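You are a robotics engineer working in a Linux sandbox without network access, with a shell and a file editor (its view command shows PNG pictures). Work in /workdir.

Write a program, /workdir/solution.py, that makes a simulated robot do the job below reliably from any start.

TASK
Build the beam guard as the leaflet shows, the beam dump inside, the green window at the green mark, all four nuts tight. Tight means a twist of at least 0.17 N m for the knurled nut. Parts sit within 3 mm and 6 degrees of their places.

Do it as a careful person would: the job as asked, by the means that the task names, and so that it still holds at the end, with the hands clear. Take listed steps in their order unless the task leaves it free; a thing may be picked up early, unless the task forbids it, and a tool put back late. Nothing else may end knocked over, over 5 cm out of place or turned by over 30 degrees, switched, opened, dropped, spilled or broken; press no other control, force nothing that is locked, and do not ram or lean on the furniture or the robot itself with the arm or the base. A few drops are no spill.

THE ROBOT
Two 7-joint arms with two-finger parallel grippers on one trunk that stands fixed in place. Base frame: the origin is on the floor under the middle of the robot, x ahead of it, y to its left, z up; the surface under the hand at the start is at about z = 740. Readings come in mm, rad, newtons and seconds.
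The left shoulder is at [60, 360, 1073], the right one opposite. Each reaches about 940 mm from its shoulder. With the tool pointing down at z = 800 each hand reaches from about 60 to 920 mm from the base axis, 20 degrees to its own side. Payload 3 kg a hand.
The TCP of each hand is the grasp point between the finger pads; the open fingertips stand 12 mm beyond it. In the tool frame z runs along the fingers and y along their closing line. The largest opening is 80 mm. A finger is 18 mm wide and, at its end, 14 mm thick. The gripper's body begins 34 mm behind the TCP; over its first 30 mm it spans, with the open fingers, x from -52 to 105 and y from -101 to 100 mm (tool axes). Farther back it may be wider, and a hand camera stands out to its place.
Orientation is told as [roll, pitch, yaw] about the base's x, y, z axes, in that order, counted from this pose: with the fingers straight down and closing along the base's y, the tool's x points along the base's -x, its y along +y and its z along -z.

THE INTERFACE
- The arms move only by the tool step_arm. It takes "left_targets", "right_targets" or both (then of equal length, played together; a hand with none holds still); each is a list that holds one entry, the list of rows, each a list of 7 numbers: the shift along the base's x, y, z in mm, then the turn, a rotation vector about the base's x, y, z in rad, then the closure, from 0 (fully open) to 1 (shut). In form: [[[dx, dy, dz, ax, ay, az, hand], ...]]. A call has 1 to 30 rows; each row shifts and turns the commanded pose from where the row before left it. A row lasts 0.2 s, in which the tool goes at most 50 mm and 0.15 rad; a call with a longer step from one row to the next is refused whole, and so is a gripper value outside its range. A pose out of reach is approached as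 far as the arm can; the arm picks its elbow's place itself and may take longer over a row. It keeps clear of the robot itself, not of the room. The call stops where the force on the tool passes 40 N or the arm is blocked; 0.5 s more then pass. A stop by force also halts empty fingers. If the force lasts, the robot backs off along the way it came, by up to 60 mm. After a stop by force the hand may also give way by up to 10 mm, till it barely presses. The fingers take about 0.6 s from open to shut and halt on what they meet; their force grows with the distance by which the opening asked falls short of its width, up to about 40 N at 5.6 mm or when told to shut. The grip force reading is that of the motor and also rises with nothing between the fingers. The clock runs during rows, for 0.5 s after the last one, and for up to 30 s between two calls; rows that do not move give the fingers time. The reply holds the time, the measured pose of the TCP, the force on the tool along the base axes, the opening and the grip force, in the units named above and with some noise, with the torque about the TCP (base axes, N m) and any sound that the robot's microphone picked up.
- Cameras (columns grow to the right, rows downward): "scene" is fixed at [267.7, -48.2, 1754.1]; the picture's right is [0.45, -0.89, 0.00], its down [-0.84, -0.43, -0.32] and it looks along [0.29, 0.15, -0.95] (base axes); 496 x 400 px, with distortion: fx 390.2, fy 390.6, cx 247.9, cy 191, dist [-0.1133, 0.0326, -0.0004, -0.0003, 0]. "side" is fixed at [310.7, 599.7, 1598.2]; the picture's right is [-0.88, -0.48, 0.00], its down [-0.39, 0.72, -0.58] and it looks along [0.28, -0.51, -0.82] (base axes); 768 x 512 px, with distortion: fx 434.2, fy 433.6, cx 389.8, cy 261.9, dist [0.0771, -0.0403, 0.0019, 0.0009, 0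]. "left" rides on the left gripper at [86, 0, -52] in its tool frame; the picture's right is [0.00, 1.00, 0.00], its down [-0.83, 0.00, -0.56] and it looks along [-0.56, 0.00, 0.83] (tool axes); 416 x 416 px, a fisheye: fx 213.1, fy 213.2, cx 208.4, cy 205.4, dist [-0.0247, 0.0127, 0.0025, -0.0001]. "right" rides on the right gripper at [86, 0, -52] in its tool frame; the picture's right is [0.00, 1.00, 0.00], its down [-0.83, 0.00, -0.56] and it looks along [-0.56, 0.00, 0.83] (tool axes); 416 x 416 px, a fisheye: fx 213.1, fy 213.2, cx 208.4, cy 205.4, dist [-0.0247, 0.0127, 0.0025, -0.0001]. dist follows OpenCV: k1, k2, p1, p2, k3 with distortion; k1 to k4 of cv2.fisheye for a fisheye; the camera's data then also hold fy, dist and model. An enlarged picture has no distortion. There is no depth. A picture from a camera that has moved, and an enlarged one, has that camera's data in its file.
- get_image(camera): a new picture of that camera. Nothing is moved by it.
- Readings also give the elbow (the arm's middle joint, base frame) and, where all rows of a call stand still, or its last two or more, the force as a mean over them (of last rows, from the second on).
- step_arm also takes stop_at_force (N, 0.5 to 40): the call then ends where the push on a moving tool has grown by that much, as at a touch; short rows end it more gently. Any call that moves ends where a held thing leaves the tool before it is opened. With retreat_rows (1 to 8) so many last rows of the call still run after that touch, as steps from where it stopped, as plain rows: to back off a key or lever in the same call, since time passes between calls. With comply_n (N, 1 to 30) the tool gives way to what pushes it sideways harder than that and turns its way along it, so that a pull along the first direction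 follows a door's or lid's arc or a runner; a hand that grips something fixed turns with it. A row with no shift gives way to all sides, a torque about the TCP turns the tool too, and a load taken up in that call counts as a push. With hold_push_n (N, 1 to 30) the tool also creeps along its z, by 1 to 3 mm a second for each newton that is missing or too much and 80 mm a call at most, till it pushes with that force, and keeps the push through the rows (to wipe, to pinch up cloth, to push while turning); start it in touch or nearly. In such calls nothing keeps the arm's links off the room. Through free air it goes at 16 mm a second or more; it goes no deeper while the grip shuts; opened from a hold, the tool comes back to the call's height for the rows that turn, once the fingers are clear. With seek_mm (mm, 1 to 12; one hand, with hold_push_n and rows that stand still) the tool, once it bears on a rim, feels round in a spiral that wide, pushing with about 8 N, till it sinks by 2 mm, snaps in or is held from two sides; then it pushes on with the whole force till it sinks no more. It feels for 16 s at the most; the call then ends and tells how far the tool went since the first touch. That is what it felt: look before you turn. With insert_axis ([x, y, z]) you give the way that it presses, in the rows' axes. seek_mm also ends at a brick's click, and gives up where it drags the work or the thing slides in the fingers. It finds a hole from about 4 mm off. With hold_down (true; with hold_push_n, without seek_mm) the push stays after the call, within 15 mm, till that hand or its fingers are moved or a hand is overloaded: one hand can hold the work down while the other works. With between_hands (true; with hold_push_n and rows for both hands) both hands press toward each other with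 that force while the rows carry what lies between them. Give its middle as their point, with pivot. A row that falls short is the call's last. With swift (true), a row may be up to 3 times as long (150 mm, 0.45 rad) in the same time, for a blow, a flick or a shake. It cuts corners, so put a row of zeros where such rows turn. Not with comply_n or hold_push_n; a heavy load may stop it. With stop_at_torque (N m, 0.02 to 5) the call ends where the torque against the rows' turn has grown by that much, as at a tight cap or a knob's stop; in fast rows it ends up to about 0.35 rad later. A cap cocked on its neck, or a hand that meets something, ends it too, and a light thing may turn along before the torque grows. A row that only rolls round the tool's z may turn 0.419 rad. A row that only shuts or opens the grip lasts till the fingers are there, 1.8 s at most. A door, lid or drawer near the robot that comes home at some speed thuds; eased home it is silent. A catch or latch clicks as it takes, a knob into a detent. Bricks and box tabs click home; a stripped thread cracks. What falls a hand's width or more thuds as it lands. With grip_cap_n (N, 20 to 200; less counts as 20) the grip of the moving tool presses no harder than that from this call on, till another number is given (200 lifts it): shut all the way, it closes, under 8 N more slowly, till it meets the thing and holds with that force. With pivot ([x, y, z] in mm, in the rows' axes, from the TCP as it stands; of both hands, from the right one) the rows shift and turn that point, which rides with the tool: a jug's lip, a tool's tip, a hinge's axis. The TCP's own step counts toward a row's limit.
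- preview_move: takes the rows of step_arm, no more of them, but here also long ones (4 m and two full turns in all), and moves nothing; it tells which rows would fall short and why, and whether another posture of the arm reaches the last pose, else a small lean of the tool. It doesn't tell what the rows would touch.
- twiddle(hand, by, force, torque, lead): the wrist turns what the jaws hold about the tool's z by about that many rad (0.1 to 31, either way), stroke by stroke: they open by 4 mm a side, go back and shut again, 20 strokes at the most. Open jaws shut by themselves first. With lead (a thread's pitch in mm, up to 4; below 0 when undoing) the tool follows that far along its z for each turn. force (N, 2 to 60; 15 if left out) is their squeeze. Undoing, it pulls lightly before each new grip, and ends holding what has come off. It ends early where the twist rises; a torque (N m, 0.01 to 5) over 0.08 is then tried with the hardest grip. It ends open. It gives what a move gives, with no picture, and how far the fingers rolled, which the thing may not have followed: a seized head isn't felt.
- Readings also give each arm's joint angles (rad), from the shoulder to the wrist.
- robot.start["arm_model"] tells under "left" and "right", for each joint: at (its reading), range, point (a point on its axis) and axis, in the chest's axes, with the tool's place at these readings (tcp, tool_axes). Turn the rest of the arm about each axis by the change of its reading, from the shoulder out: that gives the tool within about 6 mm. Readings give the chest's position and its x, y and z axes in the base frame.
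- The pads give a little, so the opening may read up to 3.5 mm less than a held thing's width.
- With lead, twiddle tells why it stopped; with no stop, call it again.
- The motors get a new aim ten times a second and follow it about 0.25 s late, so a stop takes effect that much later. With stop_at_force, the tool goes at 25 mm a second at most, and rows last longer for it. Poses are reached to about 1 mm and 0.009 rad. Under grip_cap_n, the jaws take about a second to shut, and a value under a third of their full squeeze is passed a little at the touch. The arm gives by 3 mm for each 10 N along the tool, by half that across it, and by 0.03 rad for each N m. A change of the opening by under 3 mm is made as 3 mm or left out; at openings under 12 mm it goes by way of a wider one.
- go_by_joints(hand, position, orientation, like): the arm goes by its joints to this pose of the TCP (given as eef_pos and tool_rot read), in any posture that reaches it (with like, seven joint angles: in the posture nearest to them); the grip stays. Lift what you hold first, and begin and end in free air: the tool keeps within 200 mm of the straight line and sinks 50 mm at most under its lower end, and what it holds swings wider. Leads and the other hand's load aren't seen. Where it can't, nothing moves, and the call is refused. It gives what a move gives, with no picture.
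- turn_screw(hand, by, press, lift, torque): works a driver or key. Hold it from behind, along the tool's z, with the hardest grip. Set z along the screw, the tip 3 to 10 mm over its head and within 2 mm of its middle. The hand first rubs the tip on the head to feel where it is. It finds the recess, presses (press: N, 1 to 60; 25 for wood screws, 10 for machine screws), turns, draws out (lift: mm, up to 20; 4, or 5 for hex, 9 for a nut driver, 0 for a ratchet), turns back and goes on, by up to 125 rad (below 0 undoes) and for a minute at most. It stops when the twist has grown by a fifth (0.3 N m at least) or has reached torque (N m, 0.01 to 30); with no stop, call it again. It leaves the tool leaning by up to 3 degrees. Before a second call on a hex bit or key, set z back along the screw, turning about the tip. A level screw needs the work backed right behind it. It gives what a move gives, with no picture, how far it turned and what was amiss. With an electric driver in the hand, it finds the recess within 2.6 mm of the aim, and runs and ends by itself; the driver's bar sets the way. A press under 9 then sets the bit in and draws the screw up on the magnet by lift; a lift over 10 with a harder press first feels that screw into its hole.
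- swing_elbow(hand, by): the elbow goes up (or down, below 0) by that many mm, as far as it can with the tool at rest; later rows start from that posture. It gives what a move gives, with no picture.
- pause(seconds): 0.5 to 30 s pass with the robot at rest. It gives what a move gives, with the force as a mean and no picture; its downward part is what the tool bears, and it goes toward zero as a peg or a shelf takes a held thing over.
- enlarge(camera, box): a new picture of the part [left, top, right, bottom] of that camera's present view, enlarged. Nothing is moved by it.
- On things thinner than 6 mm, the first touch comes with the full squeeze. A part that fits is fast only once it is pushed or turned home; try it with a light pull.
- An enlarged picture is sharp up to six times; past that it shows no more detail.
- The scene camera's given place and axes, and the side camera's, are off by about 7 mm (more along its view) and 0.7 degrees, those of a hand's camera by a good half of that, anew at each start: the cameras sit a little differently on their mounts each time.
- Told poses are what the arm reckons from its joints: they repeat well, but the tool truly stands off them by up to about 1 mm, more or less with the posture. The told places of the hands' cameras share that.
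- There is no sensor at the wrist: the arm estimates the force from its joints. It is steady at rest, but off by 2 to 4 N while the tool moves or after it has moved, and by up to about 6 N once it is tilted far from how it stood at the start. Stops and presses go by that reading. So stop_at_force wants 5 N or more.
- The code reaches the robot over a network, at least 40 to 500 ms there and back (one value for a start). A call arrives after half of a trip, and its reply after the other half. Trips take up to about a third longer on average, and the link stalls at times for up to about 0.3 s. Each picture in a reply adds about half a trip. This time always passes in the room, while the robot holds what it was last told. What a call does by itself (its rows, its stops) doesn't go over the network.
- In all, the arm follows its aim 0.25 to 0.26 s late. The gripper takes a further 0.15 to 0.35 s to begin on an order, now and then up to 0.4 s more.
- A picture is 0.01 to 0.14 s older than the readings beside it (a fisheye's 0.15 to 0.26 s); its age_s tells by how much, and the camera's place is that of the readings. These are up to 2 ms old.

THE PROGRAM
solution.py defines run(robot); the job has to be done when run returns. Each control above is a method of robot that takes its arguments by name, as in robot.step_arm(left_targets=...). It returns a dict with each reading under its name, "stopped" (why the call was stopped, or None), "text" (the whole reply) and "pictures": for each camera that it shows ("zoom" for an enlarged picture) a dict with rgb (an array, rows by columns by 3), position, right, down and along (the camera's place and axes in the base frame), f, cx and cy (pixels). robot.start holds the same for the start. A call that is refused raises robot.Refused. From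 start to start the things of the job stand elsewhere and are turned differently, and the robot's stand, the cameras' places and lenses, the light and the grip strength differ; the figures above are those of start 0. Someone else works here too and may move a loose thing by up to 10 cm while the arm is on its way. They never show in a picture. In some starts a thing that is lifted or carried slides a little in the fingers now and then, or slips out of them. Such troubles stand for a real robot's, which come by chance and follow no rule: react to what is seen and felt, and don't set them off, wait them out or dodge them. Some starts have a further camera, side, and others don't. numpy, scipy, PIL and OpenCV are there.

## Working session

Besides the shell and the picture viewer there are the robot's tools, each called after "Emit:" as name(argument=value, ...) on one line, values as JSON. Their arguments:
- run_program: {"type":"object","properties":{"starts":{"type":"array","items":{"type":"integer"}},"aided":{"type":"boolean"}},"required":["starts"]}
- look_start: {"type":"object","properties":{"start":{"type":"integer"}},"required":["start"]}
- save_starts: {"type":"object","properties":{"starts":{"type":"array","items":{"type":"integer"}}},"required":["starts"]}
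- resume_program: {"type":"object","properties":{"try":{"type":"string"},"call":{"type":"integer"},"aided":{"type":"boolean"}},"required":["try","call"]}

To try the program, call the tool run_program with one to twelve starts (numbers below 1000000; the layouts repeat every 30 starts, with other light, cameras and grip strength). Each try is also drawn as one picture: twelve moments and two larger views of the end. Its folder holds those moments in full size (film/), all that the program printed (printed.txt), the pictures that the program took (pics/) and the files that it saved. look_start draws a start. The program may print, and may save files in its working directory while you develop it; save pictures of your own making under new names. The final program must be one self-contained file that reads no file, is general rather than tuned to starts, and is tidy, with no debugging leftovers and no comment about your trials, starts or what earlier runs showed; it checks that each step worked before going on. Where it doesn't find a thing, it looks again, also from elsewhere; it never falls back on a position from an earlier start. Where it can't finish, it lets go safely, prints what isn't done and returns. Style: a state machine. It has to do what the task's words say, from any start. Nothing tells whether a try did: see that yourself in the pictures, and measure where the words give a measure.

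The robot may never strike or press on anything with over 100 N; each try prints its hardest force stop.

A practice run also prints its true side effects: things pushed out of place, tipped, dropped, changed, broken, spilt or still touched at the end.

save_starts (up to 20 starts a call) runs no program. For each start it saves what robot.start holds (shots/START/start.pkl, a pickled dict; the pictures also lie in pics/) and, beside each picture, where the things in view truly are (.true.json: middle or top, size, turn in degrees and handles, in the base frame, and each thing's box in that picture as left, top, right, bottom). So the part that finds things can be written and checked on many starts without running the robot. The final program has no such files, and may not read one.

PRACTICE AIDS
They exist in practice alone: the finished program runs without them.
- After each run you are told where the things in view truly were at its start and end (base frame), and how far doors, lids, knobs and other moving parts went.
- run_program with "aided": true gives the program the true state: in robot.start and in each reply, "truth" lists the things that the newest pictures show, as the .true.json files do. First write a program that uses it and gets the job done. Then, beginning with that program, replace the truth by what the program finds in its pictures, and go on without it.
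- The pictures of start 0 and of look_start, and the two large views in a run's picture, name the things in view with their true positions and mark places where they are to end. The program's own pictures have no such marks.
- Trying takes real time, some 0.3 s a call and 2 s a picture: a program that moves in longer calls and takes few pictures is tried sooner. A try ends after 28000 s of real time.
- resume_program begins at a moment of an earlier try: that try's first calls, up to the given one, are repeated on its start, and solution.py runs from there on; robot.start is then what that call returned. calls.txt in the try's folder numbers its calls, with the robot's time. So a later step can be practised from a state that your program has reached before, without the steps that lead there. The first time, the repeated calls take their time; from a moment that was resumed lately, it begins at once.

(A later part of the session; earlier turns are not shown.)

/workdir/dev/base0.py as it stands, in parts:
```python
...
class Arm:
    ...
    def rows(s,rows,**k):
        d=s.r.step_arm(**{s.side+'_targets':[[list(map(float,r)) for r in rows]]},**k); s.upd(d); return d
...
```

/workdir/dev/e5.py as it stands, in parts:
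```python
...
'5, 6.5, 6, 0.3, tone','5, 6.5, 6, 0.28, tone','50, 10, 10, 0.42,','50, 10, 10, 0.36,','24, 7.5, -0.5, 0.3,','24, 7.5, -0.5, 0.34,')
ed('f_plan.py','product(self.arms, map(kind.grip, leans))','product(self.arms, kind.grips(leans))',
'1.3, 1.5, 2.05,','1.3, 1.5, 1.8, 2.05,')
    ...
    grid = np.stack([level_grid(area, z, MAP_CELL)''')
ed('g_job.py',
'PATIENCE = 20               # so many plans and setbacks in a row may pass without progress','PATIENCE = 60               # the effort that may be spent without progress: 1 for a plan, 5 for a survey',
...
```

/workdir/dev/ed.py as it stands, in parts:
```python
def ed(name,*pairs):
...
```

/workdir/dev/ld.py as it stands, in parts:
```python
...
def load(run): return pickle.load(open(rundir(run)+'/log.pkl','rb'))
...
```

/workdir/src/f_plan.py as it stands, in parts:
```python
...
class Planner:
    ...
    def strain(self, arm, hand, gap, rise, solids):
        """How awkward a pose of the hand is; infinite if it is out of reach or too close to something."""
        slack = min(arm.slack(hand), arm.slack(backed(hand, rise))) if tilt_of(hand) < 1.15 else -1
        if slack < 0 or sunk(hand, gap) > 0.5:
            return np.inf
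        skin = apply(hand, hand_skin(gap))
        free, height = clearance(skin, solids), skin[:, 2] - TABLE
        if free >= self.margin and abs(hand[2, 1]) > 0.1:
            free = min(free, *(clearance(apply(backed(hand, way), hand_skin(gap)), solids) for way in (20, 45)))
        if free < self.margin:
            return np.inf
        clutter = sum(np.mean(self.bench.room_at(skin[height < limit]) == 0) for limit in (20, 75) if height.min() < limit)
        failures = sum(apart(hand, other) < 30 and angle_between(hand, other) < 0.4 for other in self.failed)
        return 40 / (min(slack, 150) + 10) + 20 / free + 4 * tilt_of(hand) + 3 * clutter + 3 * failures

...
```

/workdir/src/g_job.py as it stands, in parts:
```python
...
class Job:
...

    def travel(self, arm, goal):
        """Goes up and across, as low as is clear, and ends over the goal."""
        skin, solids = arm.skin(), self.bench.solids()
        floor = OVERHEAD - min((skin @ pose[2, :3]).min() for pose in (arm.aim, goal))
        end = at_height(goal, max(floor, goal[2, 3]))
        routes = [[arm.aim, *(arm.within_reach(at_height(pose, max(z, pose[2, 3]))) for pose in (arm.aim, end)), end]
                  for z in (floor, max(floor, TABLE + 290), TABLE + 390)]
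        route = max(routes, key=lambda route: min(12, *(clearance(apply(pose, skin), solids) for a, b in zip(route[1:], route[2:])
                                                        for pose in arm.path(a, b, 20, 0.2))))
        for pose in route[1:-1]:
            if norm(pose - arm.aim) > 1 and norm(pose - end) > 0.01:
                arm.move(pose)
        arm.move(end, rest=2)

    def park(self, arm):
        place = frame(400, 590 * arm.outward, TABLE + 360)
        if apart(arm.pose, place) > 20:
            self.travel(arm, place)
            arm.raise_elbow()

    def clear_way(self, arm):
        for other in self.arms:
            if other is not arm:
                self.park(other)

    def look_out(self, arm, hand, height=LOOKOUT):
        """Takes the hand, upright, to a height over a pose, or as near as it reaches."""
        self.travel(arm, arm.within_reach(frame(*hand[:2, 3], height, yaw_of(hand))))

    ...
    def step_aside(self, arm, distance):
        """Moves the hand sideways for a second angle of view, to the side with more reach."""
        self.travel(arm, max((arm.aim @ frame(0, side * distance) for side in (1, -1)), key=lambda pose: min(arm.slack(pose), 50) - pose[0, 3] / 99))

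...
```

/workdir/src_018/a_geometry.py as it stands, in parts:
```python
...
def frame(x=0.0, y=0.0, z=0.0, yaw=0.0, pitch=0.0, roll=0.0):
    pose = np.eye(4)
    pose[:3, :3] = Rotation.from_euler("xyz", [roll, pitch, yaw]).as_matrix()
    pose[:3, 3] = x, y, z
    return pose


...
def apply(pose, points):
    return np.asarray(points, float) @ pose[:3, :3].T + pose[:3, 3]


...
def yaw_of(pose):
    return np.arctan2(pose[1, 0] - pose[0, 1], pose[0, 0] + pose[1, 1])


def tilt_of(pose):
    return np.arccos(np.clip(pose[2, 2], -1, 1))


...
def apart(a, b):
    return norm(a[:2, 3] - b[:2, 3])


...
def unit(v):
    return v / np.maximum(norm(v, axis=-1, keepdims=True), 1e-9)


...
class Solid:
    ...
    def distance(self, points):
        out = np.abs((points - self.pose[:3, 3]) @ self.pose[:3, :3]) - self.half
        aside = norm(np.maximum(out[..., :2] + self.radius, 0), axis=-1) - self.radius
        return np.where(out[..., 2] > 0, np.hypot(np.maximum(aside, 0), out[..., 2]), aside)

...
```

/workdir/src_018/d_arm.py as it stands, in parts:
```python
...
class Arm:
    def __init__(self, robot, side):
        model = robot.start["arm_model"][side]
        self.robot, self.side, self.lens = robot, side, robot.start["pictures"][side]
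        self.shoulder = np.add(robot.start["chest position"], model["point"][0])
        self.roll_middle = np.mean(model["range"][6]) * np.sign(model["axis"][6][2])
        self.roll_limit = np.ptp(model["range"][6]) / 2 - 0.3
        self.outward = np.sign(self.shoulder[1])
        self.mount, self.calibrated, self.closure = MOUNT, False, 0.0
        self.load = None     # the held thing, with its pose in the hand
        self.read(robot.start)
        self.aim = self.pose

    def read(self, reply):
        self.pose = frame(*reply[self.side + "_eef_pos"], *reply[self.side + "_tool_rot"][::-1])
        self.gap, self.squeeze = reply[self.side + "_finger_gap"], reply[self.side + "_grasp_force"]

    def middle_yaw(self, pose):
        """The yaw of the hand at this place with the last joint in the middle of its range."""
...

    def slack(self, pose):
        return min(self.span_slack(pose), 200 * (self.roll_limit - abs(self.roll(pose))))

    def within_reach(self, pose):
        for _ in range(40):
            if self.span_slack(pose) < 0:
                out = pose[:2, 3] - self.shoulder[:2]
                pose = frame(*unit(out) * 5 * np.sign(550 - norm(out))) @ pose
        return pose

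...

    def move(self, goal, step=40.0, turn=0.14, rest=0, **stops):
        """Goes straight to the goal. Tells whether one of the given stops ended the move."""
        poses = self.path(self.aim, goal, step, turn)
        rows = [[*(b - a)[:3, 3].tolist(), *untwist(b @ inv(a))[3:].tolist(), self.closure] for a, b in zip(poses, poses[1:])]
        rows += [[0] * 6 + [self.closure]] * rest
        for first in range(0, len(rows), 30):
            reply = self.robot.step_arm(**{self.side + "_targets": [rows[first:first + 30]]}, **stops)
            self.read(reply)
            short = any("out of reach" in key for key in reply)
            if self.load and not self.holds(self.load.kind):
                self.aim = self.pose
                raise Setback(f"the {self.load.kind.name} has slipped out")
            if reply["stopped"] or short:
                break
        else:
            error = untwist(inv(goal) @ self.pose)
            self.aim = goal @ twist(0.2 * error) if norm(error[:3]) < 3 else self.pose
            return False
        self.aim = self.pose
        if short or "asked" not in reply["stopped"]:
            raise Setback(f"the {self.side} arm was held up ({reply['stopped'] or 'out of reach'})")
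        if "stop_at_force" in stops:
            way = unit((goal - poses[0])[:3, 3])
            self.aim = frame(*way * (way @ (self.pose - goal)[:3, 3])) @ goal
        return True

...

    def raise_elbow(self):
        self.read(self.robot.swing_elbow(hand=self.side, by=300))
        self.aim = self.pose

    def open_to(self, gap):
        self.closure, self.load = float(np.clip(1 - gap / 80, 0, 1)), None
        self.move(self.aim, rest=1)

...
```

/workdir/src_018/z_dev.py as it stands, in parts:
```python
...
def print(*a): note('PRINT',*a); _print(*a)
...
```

```bash
cd /workdir/dev; cat > t38.py <<'E'
from st import *
for run in sys.argv[1:]:
    L=LOG(run)
    for n,(tag,name,k,e) in enumerate(L,1):
        if name=='step_arm' and (any('out of reach' in x for x in e) or 'blocked' in (e['stopped'] or '')):
            side='left' if 'left_targets' in k else 'right'; rows=np.array(k[side+'_targets'][0]); p=[x[3] for x in L[:n-1] if side+'_eef_pos' in x[3]][-1]
            print(run,n,tag,side,'from',p[side+'_eef_pos'],np.degrees(p[side+'_tool_rot']).round(),'by',rows.sum(0)[:6],'\n   at',e[side+'_eef_pos'],np.degrees(e[side+'_tool_rot']).round(),e[side+'_joint angles'],'elbow',e[side+'_elbow'],e[side+'_ft_force'],[(x,str(e[x])[:200]) for x in e if 'reach' in x])
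m=pickle.load(open('/workdir/shots/0/start.pkl','rb'))['arm_model']['right']; print(m['range'])
E
python3 t38.py 019_start15 019_start17 018_start2 018_start7 018_start11 018_start12 2>&1 | cut -c1-600
```

```text
019_start15 359 pick right from [885.1, -203.9, 867.3] [  0. -57.  32.] by [  0.07  -0.   -27.99  -0.    -0.     0.  ] 
   at [890.9, -206.3, 858.5] [ -1. -58.  34.] [-0.386, 1.304, 0.752, 1.319, -0.592, -0.122, -0.384] elbow [378.0, -429.0, 1098.1] [0.1, 0.7, -0.8] []
019_start15 421 search right from [758.3, -468.5, 1039.7] [-0.  0. -7.] by [ 44.07 -90.68   0.06   0.    -0.     1.5 ] 
   at [799.4, -556.2, 1039.7] [-0. -0. 76.] [-2.859, -1.279, 1.59, 0.88, 1.333, 1.738, -1.943] elbow [374.1, -355.0, 1162.0] [1.2, -0.2, 0.2] [('right hand out of reach, approached as far as the arm can', 'row 11 (row 11: joint 1 at its end (1 is at the shoulder); short by 5.0 mm and 0.052 rad)')]
019_start15 895 search right from [747.3, -472.7, 1040.5] [ 0. -0. -7.] by [ 52.52 -93.99  -0.1   -0.     0.     1.5 ] 
   at [796.6, -560.2, 1040.3] [ 0.  0. 74.] [-2.857, -1.276, 1.593, 0.89, 1.321, 1.737, -1.916] elbow [373.9, -353.9, 1163.2] [0.9, 0.5, 0.1] [('right hand out of reach, approached as far as the arm can', 'row 11 (row 11: joint 1 at its end (1 is at the shoulder); short by 7.0 mm and 0.087 rad)')]
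019_start17 112 pick left from [299.7, -194.0, 979.0] [  0.   0. -39.] by [-44.11 -54.36   0.    -0.    -0.     0.  ] 
   at [263.1, -238.7, 978.9] [  0.   0. -39.] [0.717, 0.407, 0.585, 1.84, -0.264, 0.979, 0.733] elbow [171.8, 201.9, 1336.2] [-0.2, -0.3, -0.3] [('left hand out of reach, approached as far as the arm can', 'row 2 (row 2: the arm would meet the other arm; short by 13.0 mm and 0.0 rad)')]
[[-2.86234, 2.86234], [-1.72788, 1.72788], [-2.86234, 2.86234], [0.10472, 3.03687], [-2.86234, 2.86234], [-0.57596, 3.12414], [-3.64774, 2.07694]]
```

```bash
cd /workdir/dev; cat > t39.py <<'E'
from st import *
for run in ['019_start15','019_start17','018_start2','018_start7','018_start11','018_start12']:
    L=LOG(run); row=[]
    for side in('left','right'):
        Q=np.array([e[side+'_joint angles'] for *_,e in L if side+'_joint angles' in e]); row+=[side[0],Q[:,:3].min(0).round(1),Q[:,:3].max(0).round(1)]
    P=np.array([e[k['hand']+'_joint angles'] for t,nm,k,e in L if nm=='swing_elbow' and k['hand']=='right'])
    print(run[4:],*row,'parks',len(P),P[0],P[np.abs(P[:,0]).argmax()][:3])
E
python3 t39.py
```

```text
start15 l [-2.9 -1.1 -0.1] [0.7 1.4 2.5] r [-2.9 -1.4 -0.3] [0.2 1.3 2.6] parks 16 [-0.21 -0.47 -0.35  2.44 -0.17  1.15 -0.45] [-2.85  0.63  2.38]
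start17 l [-0.9 -0.7 -0.8] [1.3 1.  1.3] r [-2.9 -1.1 -0.4] [1.  1.1 2.5] parks 14 [-0.27 -0.46 -0.29  2.45 -0.14  1.14 -0.48] [-2.85  0.63  2.38]
start2 l [-1.1 -1.1 -0.8] [0.8 1.2 1.7] r [-2.8 -1.2 -0.4] [0.9 1.2 2.6] parks 9 [-0.35 -0.45 -0.21  2.44 -0.1   1.14 -0.51] [-2.84  0.64  2.37]
start7 l [-2.9 -1.  -0.6] [0.8 1.  2.6] r [-2.2 -1.1 -0.2] [0.6 1.  2.6] parks 18 [-0.35 -0.45 -0.22  2.45 -0.11  1.14 -0.5 ] [-1.16 -0.51  0.5 ]
start11 l [-0.8 -0.7 -0.7] [1.  0.9 1.1] r [-1.2 -0.7 -0.4] [0.8 0.8 1.6] parks 7 [-0.3  -0.46 -0.27  2.44 -0.13  1.14 -0.48] [-1.03 -0.48  0.39]
start12 l [-1.1 -0.7 -0.4] [0.7 1.2 1.1] r [-2.8 -1.1 -0.5] [0.7 1.1 2.5] parks 22 [-0.28 -0.46 -0.28  2.45 -0.14  1.14 -0.48] [-2.85  0.64  2.37]
```

```bash
cd /workdir/dev; cat > e6.py <<'E'
from ed import ed
ed('d_arm.py',
'''        self.outward = np.sign(self.shoulder[1])
''','''        self.outward, self.home = np.sign(self.shoulder[1]), list(robot.start[side + "_joint angles"])
''',
'''reply[self.side + "_grasp_force"]
''','''reply[self.side + "_grasp_force"]
        self.wound = abs(reply[self.side + "_joint angles"][0]) > 1.6
''',
('    def raise_elbow','    def open_to'),
'''    def unwind(self):
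        """Takes up the posture of the start again, with the elbow up, and leaves the hand where it is."""
        self.read(self.robot.go_by_joints(hand=self.side, position=self.pose[:3, 3].tolist(),
                                          orientation=[0, 0, float(yaw_of(self.pose))], like=self.home))
        self.aim = self.pose

''',
'''    def slack(self, pose):''','''    def wrist_joint(self, pose):
        wrist = apply(pose, [0, 0, 207])
        return wrist + 88 * unit(pose[:3, :2] @ ((self.shoulder - wrist) @ pose[:3, :2]))

    def slack(self, pose):''',
'''    def move(self, goal, step=40.0, turn=0.14, rest=0, **stops):
        """Goes straight to the goal. Tells whether one of the given stops ended the move."""''',
'''    def move(self, goal, step=40.0, turn=0.14, rest=0, leeway=0.0, **stops):
        """Goes straight to the goal, or as near as the leeway asks. Tells whether one of the given stops ended the move."""''',
'''        self.aim = self.pose
        if short or''','''        self.aim = self.pose
        if not reply["stopped"] and norm((goal - self.pose)[:3, 3]) < leeway:
            return False
        if short or''')
ed('f_plan.py',
'''        if free < self.margin:
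''','''        if free < self.margin or (tilt_of(hand) > 0.5 and min(solid.distance(arm.wrist_joint(hand)) for solid in solids) < 80):
''')
ed('g_job.py',
'    def travel(self, arm, goal):','    def travel(self, arm, goal, leeway=0.0):',
'''                arm.move(pose)
        arm.move(end, rest=2)''','''                arm.move(pose, leeway=30)
        arm.move(end, rest=2, leeway=leeway)''',
'''        if apart(arm.pose, place) > 20:
            self.travel(arm, place)
            arm.raise_elbow()''','''        if apart(arm.pose, place) > 60:
            self.travel(arm, place, 50)
            arm.unwind()''',
'            if other is not arm:','            if other is not arm or other.wound:',
'self.travel(arm, arm.within_reach(frame(*hand[:2, 3], height, yaw_of(hand))))','self.travel(arm, arm.within_reach(frame(*hand[:2, 3], height, yaw_of(hand))), 40)',
'''        self.travel(arm, max((arm.aim @ frame(0, side * distance) for side in (1, -1)), key=lambda pose: min(arm.slack(pose), 50) - pose[0, 3] / 99))''',
'''        sides = [arm.aim @ frame(0, side * distance) for side in (1, -1)]
        self.travel(arm, max(sides, key=lambda pose: min(arm.slack(pose), 50) - abs(pose[0, 3] - 500) / 99), distance / 2)''')
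E
python3 e6.py; cd ..; sh mk.sh z_dev.py 0
```

```text
(no output)
```

Emit:
run_program(starts=[33,37,41,42,45,47,48,50,51,53,54,56])

```text
start 33: the program ran to its end; ended at 1620 s after 976 calls; force stops 0; side effects: none; picture: runs/020_start33/film.png
truly, at the start (base frame, mm): guard base middle [634.0, -50.0, 809.0], turned -84.0 degrees; beam dump middle [648.0, 205.0, 758.0], turned 81.0 degrees; guard panel middle [729.0, -252.0, 798.0], turned -86.0 degrees; guard panel middle [603.0, -261.0, 798.0], turned -86.0 degrees; guard panel middle [687.0, -255.0, 798.0], turned -86.0 degrees; laser window middle [645.0, -258.0, 798.0], turned -86.0 degrees; slotted post middle [458.0, -290.0, 795.0], turned 85.0 degrees; slotted post middle [631.0, -363.0, 795.0], turned -74.0 degrees; slotted post middle [430.0, -155.0, 795.0], turned 20.0 degrees; slotted post middle [754.0, 302.0, 795.0], turned 3.0 degrees; guard roof middle [487.0, 202.0, 755.0], turned -49.0 degrees; knurled nut middle [390.0, 27.0, 747.0], turned -59.0 degrees; knurled nut middle [494.0, 0.0, 755.0], turned -97.0 degrees; knurled nut middle [387.0, -32.0, 747.0], turned 155.0 degrees; knurled nut middle [410.0, -103.0, 747.0], turned 160.0 degrees; end stop middle [617.0, -430.0, 767.0], turned 0.0 degrees
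truly, at the end (base frame, mm): guard base middle [634.0, -48.0, 809.0], turned -84.0 degrees; beam dump middle [634.0, -48.0, 766.0], turned 42.0 degrees; guard panel middle [696.0, -42.0, 806.0], turned -85.0 degrees; guard panel middle [641.0, -109.0, 806.0], turned -174.0 degrees; guard panel middle [628.0, 13.0, 806.0], turned 6.0 degrees; laser window middle [573.0, -54.0, 806.0], turned -84.0 degrees; slotted post middle [702.0, -104.0, 804.0], turned -85.0 degrees; slotted post middle [579.0, -116.0, 804.0], turned -175.0 degrees; slotted post middle [567.0, 7.0, 804.0], turned 6.0 degrees; slotted post middle [690.0, 20.0, 804.0], turned 6.0 degrees; guard roof middle [634.0, -48.0, 874.0], turned 6.0 degrees; knurled nut middle [702.0, -104.0, 871.0], turned -108.0 degrees; knurled nut middle [579.0, -116.0, 871.0], turned -57.0 degrees; knurled nut middle [689.0, 20.0, 871.0], turned 91.0 degrees; knurled nut middle [566.0, 7.0, 871.0], turned 120.0 degrees; spacer sleeve middle [440.0, -580.0, 761.0], turned -90.0 degrees
The beam guard is built and its nuts are tight.

start 37: the program ran to its end; ended at 1427 s after 891 calls; force stops 0; side effects: none; picture: runs/020_start37/film.png
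truly, at the start (base frame, mm): guard base middle [581.0, -114.0, 809.0], turned -90.0 degrees; beam dump middle [627.0, 50.0, 758.0], turned 37.0 degrees; guard panel middle [610.0, -285.0, 798.0], turned -90.0 degrees; guard panel middle [484.0, -285.0, 798.0], turned -90.0 degrees; guard panel middle [568.0, -285.0, 798.0], turned -90.0 degrees; laser window middle [526.0, -285.0, 798.0], turned -90.0 degrees; slotted post middle [396.0, -303.0, 795.0], turned 173.0 degrees; slotted post middle [431.0, -6.0, 795.0], turned 41.0 degrees; slotted post middle [454.0, -401.0, 795.0], turned 44.0 degrees; slotted post middle [556.0, 18.0, 795.0], turned -114.0 degrees; guard roof middle [439.0, 165.0, 755.0], turned -70.0 degrees; knurled nut middle [288.0, 12.0, 747.0], turned -32.0 degrees; knurled nut middle [309.0, -46.0, 747.0], turned 165.0 degrees; knurled nut middle [370.0, -240.0, 756.0], turned 177.0 degrees; knurled nut middle [443.0, -105.0, 747.0], turned -92.0 degrees; end stop middle [517.0, -480.0, 767.0], turned 0.0 degrees
truly, at the end (base frame, mm): guard base middle [582.0, -114.0, 809.0], turned -90.0 degrees; beam dump middle [582.0, -113.0, 766.0], turned -53.0 degrees; guard panel middle [581.0, -51.0, 806.0], turned 180.0 degrees; guard panel middle [582.0, -175.0, 806.0], turned -180.0 degrees; guard panel middle [644.0, -113.0, 806.0], turned -90.0 degrees; laser window middle [520.0, -114.0, 806.0], turned -90.0 degrees; slotted post middle [520.0, -175.0, 804.0], turned 180.0 degrees; slotted post middle [520.0, -52.0, 804.0], turned 0.0 degrees; slotted post middle [644.0, -176.0, 804.0], turned 0.0 degrees; slotted post middle [644.0, -52.0, 804.0], turned 1.0 degrees; guard roof middle [582.0, -114.0, 874.0], turned 0.0 degrees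; knurled nut middle [520.0, -176.0, 871.0], turned -177.0 degrees; knurled nut middle [520.0, -52.0, 871.0], turned -3.0 degrees; knurled nut middle [644.0, -51.0, 871.0], turned -121.0 degrees; knurled nut middle [644.0, -175.0, 871.0], turned -51.0 degrees; vee block middle [463.0, -569.0, 762.0], turned 0.0 degrees
The beam guard is built and its nuts are tight.

start 41: the program ran to its end; ended at 1983 s after 1191 calls; force stops 0; side effects: none; picture: runs/020_start41/film.png
truly, at the start (base frame, mm): guard base middle [546.0, -30.0, 809.0], turned 38.0 degrees; beam dump middle [533.0, 265.0, 758.0], turned -99.0 degrees; guard panel middle [614.0, -237.0, 798.0], turned -88.0 degrees; guard panel middle [488.0, -241.0, 798.0], turned -88.0 degrees; guard panel middle [572.0, -238.0, 798.0], turned -88.0 degrees; laser window middle [530.0, -240.0, 798.0], turned -88.0 degrees; slotted post middle [385.0, -316.0, 795.0], turned 103.0 degrees; slotted post middle [413.0, -243.0, 795.0], turned 155.0 degrees; slotted post middle [278.0, -108.0, 795.0], turned -126.0 degrees; slotted post middle [536.0, 165.0, 795.0], turned -10.0 degrees; guard roof middle [370.0, 224.0, 755.0], turned 73.0 degrees; knurled nut middle [285.0, -21.0, 747.0], turned -161.0 degrees; knurled nut middle [390.0, 11.0, 755.0], turned -31.0 degrees; knurled nut middle [402.0, -57.0, 752.0], turned 91.0 degrees; knurled nut middle [342.0, -191.0, 747.0], turned -104.0 degrees; panel rack middle [551.0, -239.0, 753.0], turned -88.0 degrees
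truly, at the end (base frame, mm): guard base middle [546.0, -29.0, 809.0], turned 38.0 degrees; beam dump middle [546.0, -30.0, 766.0], turned -31.0 degrees; guard panel middle [496.0, -68.0, 806.0], turned -52.0 degrees; guard panel middle [594.0, 9.0, 806.0], turned -52.0 degrees; guard panel middle [507.0, 20.0, 806.0], turned -142.0 degrees; laser window middle [584.0, -78.0, 806.0], turned -142.0 degrees; slotted post middle [633.0, -40.0, 804.0], turned 37.0 degrees; slotted post middle [535.0, -116.0, 804.0], turned 129.0 degrees; slotted post middle [556.0, 58.0, 804.0], turned 128.0 degrees; slotted post middle [459.0, -18.0, 804.0], turned -51.0 degrees; guard roof middle [546.0, -30.0, 874.0], turned 38.0 degrees; knurled nut middle [556.0, 58.0, 871.0], turned 104.0 degrees; knurled nut middle [535.0, -116.0, 871.0], turned -113.0 degrees; knurled nut middle [633.0, -40.0, 871.0], turned 46.0 degrees; knurled nut middle [459.0, -19.0, 871.0], turned -147.0 degrees; spacer sleeve middle [340.0, -580.0, 761.0], turned -90.0 degrees
The blue panel is not where it was seen.
The nut stops 9 mm over its place.
The nut stops 9 mm over its place.
The nut stops 8 mm over its place.
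The nut stops 7 mm over its place.
The nut stops 9 mm over its place.
PLAN: no nut is to be had
solution.py:1179: UserWarning: Gimbal lock detected. Setting third angle to zero since it is not possible to uniquely determine all angles.
  state = getattr(self, state.name.lower())()
The nut is not where it was seen.
The nut stops 9 mm over its place.
The nut stops 8 mm over its place.
The nut stops 9 mm over its place.
The beam guard is built and its nuts are tight.

start 42: the program ran to its end; ended at 1976 s after 987 calls; force stops 0; side effects: none; picture: runs/020_start42/film.png
truly, at the start (base frame, mm): guard base middle [730.0, -42.0, 809.0], turned -3.0 degrees; beam dump middle [741.0, 107.0, 758.0], turned 6.0 degrees; guard panel middle [716.0, -238.0, 798.0], turned -79.0 degrees; guard panel middle [592.0, -262.0, 798.0], turned -79.0 degrees; guard panel middle [675.0, -246.0, 798.0], turned -79.0 degrees; laser window middle [633.0, -254.0, 798.0], turned -79.0 degrees; slotted post middle [488.0, -153.0, 795.0], turned 106.0 degrees; slotted post middle [433.0, -27.0, 795.0], turned -79.0 degrees; slotted post middle [496.0, -294.0, 795.0], turned 84.0 degrees; slotted post middle [578.0, 53.0, 795.0], turned -145.0 degrees; guard roof middle [583.0, 219.0, 755.0], turned 21.0 degrees; knurled nut middle [440.0, 92.0, 747.0], turned -5.0 degrees; knurled nut middle [599.0, -13.0, 747.0], turned -77.0 degrees; knurled nut middle [437.0, -103.0, 747.0], turned -106.0 degrees; knurled nut middle [593.0, -74.0, 747.0], turned -150.0 degrees; vee block middle [613.0, -477.0, 762.0], turned 0.0 degrees
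truly, at the end (base frame, mm): guard base middle [685.0, -44.0, 809.0], turned -3.0 degrees; beam dump middle [685.0, -44.0, 766.0], turned 2.0 degrees; guard panel middle [689.0, 18.0, 806.0], turned 177.0 degrees; guard panel middle [623.0, -41.0, 806.0], turned -93.0 degrees; guard panel middle [747.0, -47.0, 806.0], turned -93.0 degrees; laser window middle [683.0, -106.0, 806.0], turned -3.0 degrees; slotted post middle [620.0, -103.0, 804.0], turned -3.0 degrees; slotted post middle [626.0, 21.0, 804.0], turned -93.0 degrees; slotted post middle [750.0, 15.0, 804.0], turned -3.0 degrees; slotted post middle [744.0, -109.0, 804.0], turned 177.0 degrees; guard roof middle [685.0, -44.0, 874.0], turned -93.0 degrees; knurled nut middle [619.0, -103.0, 871.0], turned 129.0 degrees; knurled nut middle [743.0, -109.0, 871.0], turned -129.0 degrees; knurled nut middle [626.0, 21.0, 871.0], turned -47.0 degrees; knurled nut middle [750.0, 15.0, 871.0], turned 95.0 degrees; spacer sleeve middle [490.0, -580.0, 761.0], turned -90.0 degrees
The beam guard is built and its nuts are tight.

start 45: the program ran to its end; ended at 1649 s after 1049 calls; force stops 0; side effects: none; picture: runs/020_start45/film.png
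truly, at the start (base frame, mm): guard base middle [601.0, -57.0, 809.0], turned -90.0 degrees; beam dump middle [714.0, 128.0, 758.0], turned -81.0 degrees; guard panel middle [707.0, -244.0, 798.0], turned -92.0 degrees; guard panel middle [581.0, -240.0, 798.0], turned -92.0 degrees; guard panel middle [665.0, -243.0, 798.0], turned -92.0 degrees; laser window middle [623.0, -241.0, 798.0], turned -92.0 degrees; slotted post middle [651.0, 107.0, 795.0], turned 106.0 degrees; slotted post middle [617.0, -356.0, 795.0], turned 58.0 degrees; slotted post middle [889.0, -201.0, 795.0], turned 123.0 degrees; slotted post middle [654.0, 230.0, 795.0], turned 29.0 degrees; guard roof middle [491.0, 211.0, 755.0], turned -42.0 degrees; knurled nut middle [434.0, 40.0, 755.0], turned -167.0 degrees; knurled nut middle [381.0, 3.0, 747.0], turned 59.0 degrees; knurled nut middle [396.0, -61.0, 747.0], turned 180.0 degrees; knurled nut middle [490.0, -175.0, 747.0], turned 175.0 degrees; panel rack middle [644.0, -242.0, 753.0], turned -92.0 degrees
truly, at the end (base frame, mm): guard base middle [600.0, -58.0, 809.0], turned -89.0 degrees; beam dump middle [599.0, -57.0, 766.0], turned -65.0 degrees; guard panel middle [599.0, 4.0, 806.0], turned -179.0 degrees; guard panel middle [601.0, -120.0, 806.0], turned -179.0 degrees; guard panel middle [662.0, -58.0, 806.0], turned -89.0 degrees; laser window middle [538.0, -59.0, 806.0], turned -89.0 degrees; slotted post middle [537.0, 3.0, 804.0], turned 92.0 degrees; slotted post middle [539.0, -121.0, 804.0], turned 1.0 degrees; slotted post middle [663.0, -119.0, 804.0], turned 91.0 degrees; slotted post middle [660.0, 5.0, 804.0], turned 91.0 degrees; guard roof middle [600.0, -59.0, 874.0], turned -89.0 degrees; knurled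 nut middle [537.0, 3.0, 871.0], turned -16.0 degrees; knurled nut middle [661.0, 5.0, 871.0], turned 58.0 degrees; knurled nut middle [663.0, -119.0, 871.0], turned 96.0 degrees; knurled nut middle [539.0, -121.0, 871.0], turned -163.0 degrees; spacer sleeve middle [440.0, -580.0, 761.0], turned -90.0 degrees
The roof is not where it was seen.
The beam guard is built and its nuts are tight.

start 47: the program ran to its end; ended at 1699 s after 997 calls; force stops 0; side effects: none; picture: runs/020_start47/film.png
truly, at the start (base frame, mm): guard base middle [546.0, -116.0, 809.0], turned -89.0 degrees; beam dump middle [594.0, 18.0, 758.0], turned -109.0 degrees; guard panel middle [534.0, -301.0, 798.0], turned -79.0 degrees; guard panel middle [410.0, -324.0, 798.0], turned -79.0 degrees; guard panel middle [493.0, -309.0, 798.0], turned -79.0 degrees; laser window middle [452.0, -317.0, 798.0], turned -79.0 degrees; slotted post middle [300.0, -194.0, 795.0], turned -40.0 degrees; slotted post middle [588.0, -428.0, 795.0], turned 22.0 degrees; slotted post middle [661.0, -442.0, 795.0], turned -98.0 degrees; slotted post middle [587.0, 181.0, 795.0], turned 118.0 degrees; guard roof middle [462.0, 80.0, 755.0], turned -90.0 degrees; knurled nut middle [309.0, -54.0, 747.0], turned 163.0 degrees; knurled nut middle [313.0, -126.0, 747.0], turned 77.0 degrees; knurled nut middle [410.0, -158.0, 750.0], turned 55.0 degrees; knurled nut middle [347.0, -284.0, 747.0], turned 24.0 degrees; end stop middle [517.0, -530.0, 767.0], turned 0.0 degrees
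truly, at the end (base frame, mm): guard base middle [546.0, -117.0, 809.0], turned -89.0 degrees; beam dump middle [547.0, -117.0, 766.0], turned -63.0 degrees; guard panel middle [546.0, -54.0, 806.0], turned -179.0 degrees; guard panel middle [608.0, -114.0, 806.0], turned -89.0 degrees; guard panel middle [547.0, -178.0, 806.0], turned -179.0 degrees; laser window middle [485.0, -118.0, 806.0], turned -89.0 degrees; slotted post middle [485.0, -179.0, 804.0], turned 0.0 degrees; slotted post middle [609.0, -177.0, 804.0], turned 0.0 degrees; slotted post middle [607.0, -54.0, 804.0], turned -179.0 degrees; slotted post middle [484.0, -55.0, 804.0], turned 1.0 degrees; guard roof middle [547.0, -117.0, 874.0], turned 1.0 degrees; knurled nut middle [485.0, -179.0, 871.0], turned 138.0 degrees; knurled nut middle [607.0, -54.0, 871.0], turned -80.0 degrees; knurled nut middle [483.0, -55.0, 871.0], turned -126.0 degrees; knurled nut middle [609.0, -178.0, 871.0], turned -178.0 degrees; vee block middle [463.0, -577.0, 762.0], turned 0.0 degrees
INSERT: the roof has slipped out
The beam guard is built and its nuts are tight.

start 48: the program ran to its end; ended at 1843 s after 1096 calls; force stops 0; side effects: none; picture: runs/020_start48/film.png
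truly, at the start (base frame, mm): guard base middle [512.0, -89.0, 809.0], turned -93.0 degrees; beam dump middle [612.0, 72.0, 758.0], turned -108.0 degrees; guard panel middle [646.0, -287.0, 798.0], turned -91.0 degrees; guard panel middle [520.0, -286.0, 798.0], turned -91.0 degrees; guard panel middle [604.0, -287.0, 798.0], turned -91.0 degrees; laser window middle [562.0, -287.0, 798.0], turned -91.0 degrees; slotted post middle [322.0, -270.0, 795.0], turned 175.0 degrees; slotted post middle [654.0, -157.0, 795.0], turned 171.0 degrees; slotted post middle [439.0, -275.0, 795.0], turned 118.0 degrees; slotted post middle [540.0, 35.0, 795.0], turned 94.0 degrees; guard roof middle [405.0, 171.0, 755.0], turned -22.0 degrees; knurled nut middle [380.0, -15.0, 755.0], turned -88.0 degrees; knurled nut middle [299.0, -20.0, 747.0], turned 45.0 degrees; knurled nut middle [382.0, -99.0, 755.0], turned -88.0 degrees; knurled nut middle [338.0, -196.0, 747.0], turned -69.0 degrees; end stop middle [517.0, -480.0, 767.0], turned 0.0 degrees
truly, at the end (base frame, mm): guard base middle [512.0, -90.0, 809.0], turned -94.0 degrees; beam dump middle [511.0, -89.0, 766.0], turned 9.0 degrees; guard panel middle [516.0, -28.0, 806.0], turned -3.0 degrees; guard panel middle [573.0, -93.0, 806.0], turned -94.0 degrees; guard panel middle [508.0, -151.0, 806.0], turned 176.0 degrees; laser window middle [449.0, -86.0, 806.0], turned -94.0 degrees; slotted post middle [454.0, -24.0, 804.0], turned 87.0 degrees; slotted post middle [578.0, -32.0, 804.0], turned -4.0 degrees; slotted post middle [570.0, -155.0, 804.0], turned 87.0 degrees; slotted post middle [446.0, -147.0, 804.0], turned 177.0 degrees; guard roof middle [511.0, -90.0, 874.0], turned 176.0 degrees;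 knurled nut middle [570.0, -155.0, 871.0], turned -64.0 degrees; knurled nut middle [446.0, -148.0, 871.0], turned -6.0 degrees; knurled nut middle [454.0, -24.0, 871.0], turned -125.0 degrees; knurled nut middle [577.0, -32.0, 871.0], turned -163.0 degrees; vee block middle [463.0, -569.0, 762.0], turned 0.0 degrees
SET_DOWN: the nut has slipped out
INSERT: the green window has slipped out
The nut stops 7 mm over its place.
The nut stops 7 mm over its place.
The nut stops 8 mm over its place.
The nut stops 7 mm over its place.
The beam guard is built and its nuts are tight.

start 50: the program ran to its end; ended at 1450 s after 927 calls; force stops 0; side effects: none; picture: runs/020_start50/film.png
truly, at the start (base frame, mm): guard base middle [607.0, 22.0, 809.0], turned -88.0 degrees; beam dump middle [739.0, 209.0, 758.0], turned -81.0 degrees; guard panel middle [676.0, -174.0, 798.0], turned -97.0 degrees; guard panel middle [551.0, -159.0, 798.0], turned -97.0 degrees; guard panel middle [635.0, -169.0, 798.0], turned -97.0 degrees; laser window middle [593.0, -164.0, 798.0], turned -97.0 degrees; slotted post middle [703.0, -298.0, 795.0], turned 36.0 degrees; slotted post middle [405.0, -226.0, 795.0], turned 96.0 degrees; slotted post middle [488.0, -188.0, 795.0], turned 107.0 degrees; slotted post middle [514.0, 148.0, 795.0], turned -79.0 degrees; guard roof middle [488.0, 285.0, 755.0], turned 70.0 degrees; knurled nut middle [388.0, 75.0, 747.0], turned 163.0 degrees; knurled nut middle [444.0, 72.0, 755.0], turned -90.0 degrees; knurled nut middle [359.0, 21.0, 747.0], turned -179.0 degrees; knurled nut middle [402.0, -60.0, 747.0], turned 93.0 degrees; end stop middle [617.0, -380.0, 767.0], turned 0.0 degrees
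truly, at the end (base frame, mm): guard base middle [608.0, 22.0, 809.0], turned -88.0 degrees; beam dump middle [607.0, 22.0, 766.0], turned -33.0 degrees; guard panel middle [606.0, 84.0, 806.0], turned -178.0 degrees; guard panel middle [610.0, -39.0, 806.0], turned -178.0 degrees; guard panel middle [670.0, 24.0, 806.0], turned -88.0 degrees; laser window middle [545.0, 20.0, 806.0], turned -88.0 degrees; slotted post middle [548.0, -42.0, 804.0], turned -87.0 degrees; slotted post middle [544.0, 82.0, 804.0], turned 1.0 degrees; slotted post middle [672.0, -37.0, 804.0], turned 92.0 degrees; slotted post middle [667.0, 86.0, 804.0], turned 2.0 degrees; guard roof middle [607.0, 21.0, 874.0], turned 2.0 degrees; knurled nut middle [548.0, -42.0, 871.0], turned 4.0 degrees; knurled nut middle [672.0, -38.0, 871.0], turned 11.0 degrees; knurled nut middle [668.0, 86.0, 871.0], turned -31.0 degrees; knurled nut middle [544.0, 82.0, 871.0], turned -7.0 degrees; spacer sleeve middle [440.0, -570.0, 761.0], turned -90.0 degrees
The nut stops 8 mm over its place.
The nut stops 7 mm over its place.
The beam guard is built and its nuts are tight.

start 51: the program ran to its end; ended at 1360 s after 904 calls; force stops 0; side effects: none; picture: runs/020_start51/film.png
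truly, at the start (base frame, mm): guard base middle [522.0, -42.0, 809.0], turned -86.0 degrees; beam dump middle [605.0, 123.0, 758.0], turned 95.0 degrees; guard panel middle [621.0, -244.0, 798.0], turned -89.0 degrees; guard panel middle [495.0, -245.0, 798.0], turned -89.0 degrees; guard panel middle [579.0, -244.0, 798.0], turned -89.0 degrees; laser window middle [537.0, -244.0, 798.0], turned -89.0 degrees; slotted post middle [419.0, -232.0, 795.0], turned 60.0 degrees; slotted post middle [724.0, -267.0, 795.0], turned 117.0 degrees; slotted post middle [334.0, -303.0, 795.0], turned 102.0 degrees; slotted post middle [623.0, 238.0, 795.0], turned -117.0 degrees; guard roof middle [466.0, 170.0, 755.0], turned -84.0 degrees; knurled nut middle [305.0, 127.0, 747.0], turned 20.0 degrees; knurled nut middle [293.0, -47.0, 747.0], turned -38.0 degrees; knurled nut middle [374.0, -58.0, 755.0], turned -92.0 degrees; knurled nut middle [389.0, -165.0, 747.0], turned 118.0 degrees; panel rack middle [558.0, -244.0, 753.0], turned -89.0 degrees
truly, at the end (base frame, mm): guard base middle [523.0, -42.0, 809.0], turned -87.0 degrees; beam dump middle [523.0, -42.0, 766.0], turned -21.0 degrees; guard panel middle [527.0, -105.0, 806.0], turned -177.0 degrees; guard panel middle [519.0, 19.0, 806.0], turned 4.0 degrees; guard panel middle [585.0, -39.0, 806.0], turned -86.0 degrees; laser window middle [461.0, -45.0, 806.0], turned -87.0 degrees; slotted post middle [581.0, 23.0, 804.0], turned -177.0 degrees; slotted post middle [588.0, -101.0, 804.0], turned 93.0 degrees; slotted post middle [465.0, -108.0, 804.0], turned 93.0 degrees; slotted post middle [457.0, 16.0, 804.0], turned -176.0 degrees; guard roof middle [523.0, -43.0, 874.0], turned -87.0 degrees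; knurled nut middle [588.0, -101.0, 871.0], turned -115.0 degrees; knurled nut middle [464.0, -108.0, 871.0], turned -75.0 degrees; knurled nut middle [581.0, 23.0, 871.0], turned 65.0 degrees; knurled nut middle [457.0, 16.0, 871.0], turned 114.0 degrees; spacer sleeve middle [340.0, -580.0, 761.0], turned -90.0 degrees
The post stops 131 mm over its place.
The nut stops 9 mm over its place.
The nut stops 8 mm over its place.
The beam guard is built and its nuts are tight.

start 53: the program ran to its end; ended at 1538 s after 929 calls; force stops 0; side effects: none; picture: runs/020_start53/film.png
truly, at the start (base frame, mm): guard base middle [550.0, -6.0, 809.0], turned -86.0 degrees; beam dump middle [659.0, 149.0, 758.0], turned 80.0 degrees; guard panel middle [640.0, -242.0, 798.0], turned -83.0 degrees; guard panel middle [515.0, -256.0, 798.0], turned -83.0 degrees; guard panel middle [598.0, -246.0, 798.0], turned -83.0 degrees; laser window middle [556.0, -251.0, 798.0], turned -83.0 degrees; slotted post middle [677.0, 93.0, 795.0], turned 96.0 degrees; slotted post middle [691.0, -57.0, 795.0], turned 139.0 degrees; slotted post middle [456.0, -344.0, 795.0], turned 70.0 degrees; slotted post middle [639.0, 244.0, 795.0], turned -129.0 degrees; guard roof middle [477.0, 227.0, 755.0], turned 20.0 degrees; knurled nut middle [343.0, 17.0, 747.0], turned 86.0 degrees; knurled nut middle [412.0, -9.0, 755.0], turned -90.0 degrees; knurled nut middle [353.0, -138.0, 747.0], turned 72.0 degrees; knurled nut middle [342.0, -84.0, 747.0], turned -31.0 degrees; scrap tray middle [617.0, 400.0, 752.0], turned -90.0 degrees
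truly, at the end (base frame, mm): guard base middle [549.0, -6.0, 809.0], turned -86.0 degrees; beam dump middle [550.0, -6.0, 766.0], turned 115.0 degrees; guard panel middle [545.0, 56.0, 806.0], turned 4.0 degrees; guard panel middle [553.0, -68.0, 806.0], turned -176.0 degrees; guard panel middle [611.0, -1.0, 806.0], turned -86.0 degrees; laser window middle [487.0, -11.0, 806.0], turned -86.0 degrees; slotted post middle [483.0, 51.0, 804.0], turned 5.0 degrees; slotted post middle [616.0, -64.0, 804.0], turned 94.0 degrees; slotted post middle [492.0, -72.0, 804.0], turned 4.0 degrees; slotted post middle [607.0, 60.0, 804.0], turned -87.0 degrees; guard roof middle [550.0, -6.0, 874.0], turned 94.0 degrees; knurled nut middle [616.0, -63.0, 871.0], turned -14.0 degrees; knurled nut middle [607.0, 60.0, 871.0], turned 46.0 degrees; knurled nut middle [492.0, -72.0, 871.0], turned -50.0 degrees; knurled nut middle [483.0, 51.0, 871.0], turned -64.0 degrees; spacer sleeve middle [390.0, -580.0, 761.0], turned -90.0 degrees
The beam guard is built and its nuts are tight.

start 54: the program ran to its end; ended at 1591 s after 1046 calls; force stops 0; side effects: none; picture: runs/020_start54/film.png
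truly, at the start (base frame, mm): guard base middle [492.0, -112.0, 809.0], turned -89.0 degrees; beam dump middle [622.0, 94.0, 758.0], turned -10.0 degrees; guard panel middle [586.0, -299.0, 798.0], turned -94.0 degrees; guard panel middle [460.0, -289.0, 798.0], turned -94.0 degrees; guard panel middle [544.0, -296.0, 798.0], turned -94.0 degrees; laser window middle [502.0, -293.0, 798.0], turned -94.0 degrees; slotted post middle [370.0, -385.0, 795.0], turned 123.0 degrees; slotted post middle [288.0, 0.0, 795.0], turned 108.0 degrees; slotted post middle [314.0, -380.0, 795.0], turned -106.0 degrees; slotted post middle [557.0, 67.0, 795.0], turned -122.0 degrees; guard roof middle [400.0, 153.0, 755.0], turned -129.0 degrees; knurled nut middle [362.0, -17.0, 755.0], turned -90.0 degrees; knurled nut middle [362.0, -59.0, 755.0], turned -90.0 degrees; knurled nut middle [309.0, -119.0, 747.0], turned 157.0 degrees; knurled nut middle [398.0, -283.0, 747.0], turned 110.0 degrees; end stop middle [517.0, -480.0, 767.0], turned 0.0 degrees
truly, at the end (base frame, mm): guard base middle [492.0, -112.0, 809.0], turned -89.0 degrees; beam dump middle [492.0, -112.0, 766.0], turned -84.0 degrees; guard panel middle [491.0, -50.0, 806.0], turned 1.0 degrees; guard panel middle [494.0, -173.0, 806.0], turned -179.0 degrees; guard panel middle [554.0, -111.0, 806.0], turned -89.0 degrees; laser window middle [430.0, -115.0, 806.0], turned -89.0 degrees; slotted post middle [431.0, -175.0, 804.0], turned 92.0 degrees; slotted post middle [555.0, -173.0, 804.0], turned 0.0 degrees; slotted post middle [553.0, -50.0, 804.0], turned -89.0 degrees; slotted post middle [429.0, -51.0, 804.0], turned -89.0 degrees; guard roof middle [492.0, -112.0, 874.0], turned -179.0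 degrees; knurled nut middle [431.0, -175.0, 871.0], turned 105.0 degrees; knurled nut middle [429.0, -51.0, 871.0], turned 13.0 degrees; knurled nut middle [553.0, -49.0, 871.0], turned -41.0 degrees; knurled nut middle [555.0, -173.0, 871.0], turned 135.0 degrees; vee block middle [463.0, -569.0, 762.0], turned 0.0 degrees
The beam guard is built and its nuts are tight.

start 56: the program ran to its end; ended at 1557 s after 931 calls; force stops 0; side effects: none; picture: runs/020_start56/film.png
truly, at the start (base frame, mm): guard base middle [570.0, -77.0, 809.0], turned -1.0 degrees; beam dump middle [648.0, 140.0, 758.0], turned -55.0 degrees; guard panel middle [636.0, -284.0, 798.0], turned -103.0 degrees; guard panel middle [514.0, -255.0, 798.0], turned -103.0 degrees; guard panel middle [595.0, -274.0, 798.0], turned -103.0 degrees; laser window middle [555.0, -265.0, 798.0], turned -103.0 degrees; slotted post middle [570.0, -395.0, 795.0], turned -74.0 degrees; slotted post middle [361.0, -288.0, 795.0], turned -170.0 degrees; slotted post middle [443.0, -290.0, 795.0], turned -52.0 degrees; slotted post middle [637.0, 211.0, 795.0], turned 1.0 degrees; guard roof middle [494.0, 162.0, 755.0], turned 138.0 degrees; knurled nut middle [346.0, 120.0, 747.0], turned 164.0 degrees; knurled nut middle [446.0, -69.0, 747.0], turned -22.0 degrees; knurled nut middle [344.0, -119.0, 747.0], turned 128.0 degrees; knurled nut middle [373.0, -200.0, 747.0], turned 109.0 degrees; panel rack middle [575.0, -269.0, 753.0], turned -103.0 degrees
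truly, at the end (base frame, mm): guard base middle [570.0, -78.0, 809.0], turned -1.0 degrees; beam dump middle [570.0, -78.0, 766.0], turned -27.0 degrees; guard panel middle [508.0, -76.0, 806.0], turned -92.0 degrees; guard panel middle [571.0, -15.0, 806.0], turned 179.0 degrees; guard panel middle [632.0, -79.0, 806.0], turned -91.0 degrees; laser window middle [569.0, -139.0, 806.0], turned 179.0 degrees; slotted post middle [630.0, -141.0, 804.0], turned 179.0 degrees; slotted post middle [506.0, -138.0, 804.0], turned 179.0 degrees; slotted post middle [633.0, -17.0, 804.0], turned 88.0 degrees; slotted post middle [509.0, -14.0, 804.0], turned -1.0 degrees; guard roof middle [569.0, -77.0, 874.0], turned -91.0 degrees; knurled nut middle [509.0, -14.0, 871.0], turned 63.0 degrees; knurled nut middle [506.0, -138.0, 871.0], turned -127.0 degrees; knurled nut middle [630.0, -141.0, 871.0], turned -20.0 degrees; knurled nut middle [633.0, -17.0, 871.0], turned 119.0 degrees; spacer sleeve middle [390.0, -630.0, 761.0], turned -90.0 degrees
The beam guard is built and its nuts are tight.
```

```bash
cd /workdir; ls; cp -r src src_020; wc -l src/*; cat mk.sh
```

```text
dev
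mk.sh
mont.py
pics
runs
shots
solution.py
src
src_017
src_018
start0
tmp
  123 src/a_geometry.py
  228 src/b_vision.py
  188 src/c_kit.py
  173 src/d_arm.py
  249 src/e_bench.py
  176 src/f_plan.py
  446 src/g_job.py
   21 src/y_ex.py
   89 src/z_dev.py
 1693 total
cd /workdir/src; cat a_*.py b_*.py c_*.py d_*.py e_*.py f_*.py g_*.py $1 | sed "s/^MODE=0/MODE=${2:-0}/" > ../solution.py; python3 -c "import sys; sys.path.insert(0,'/workdir'); import solution"
```

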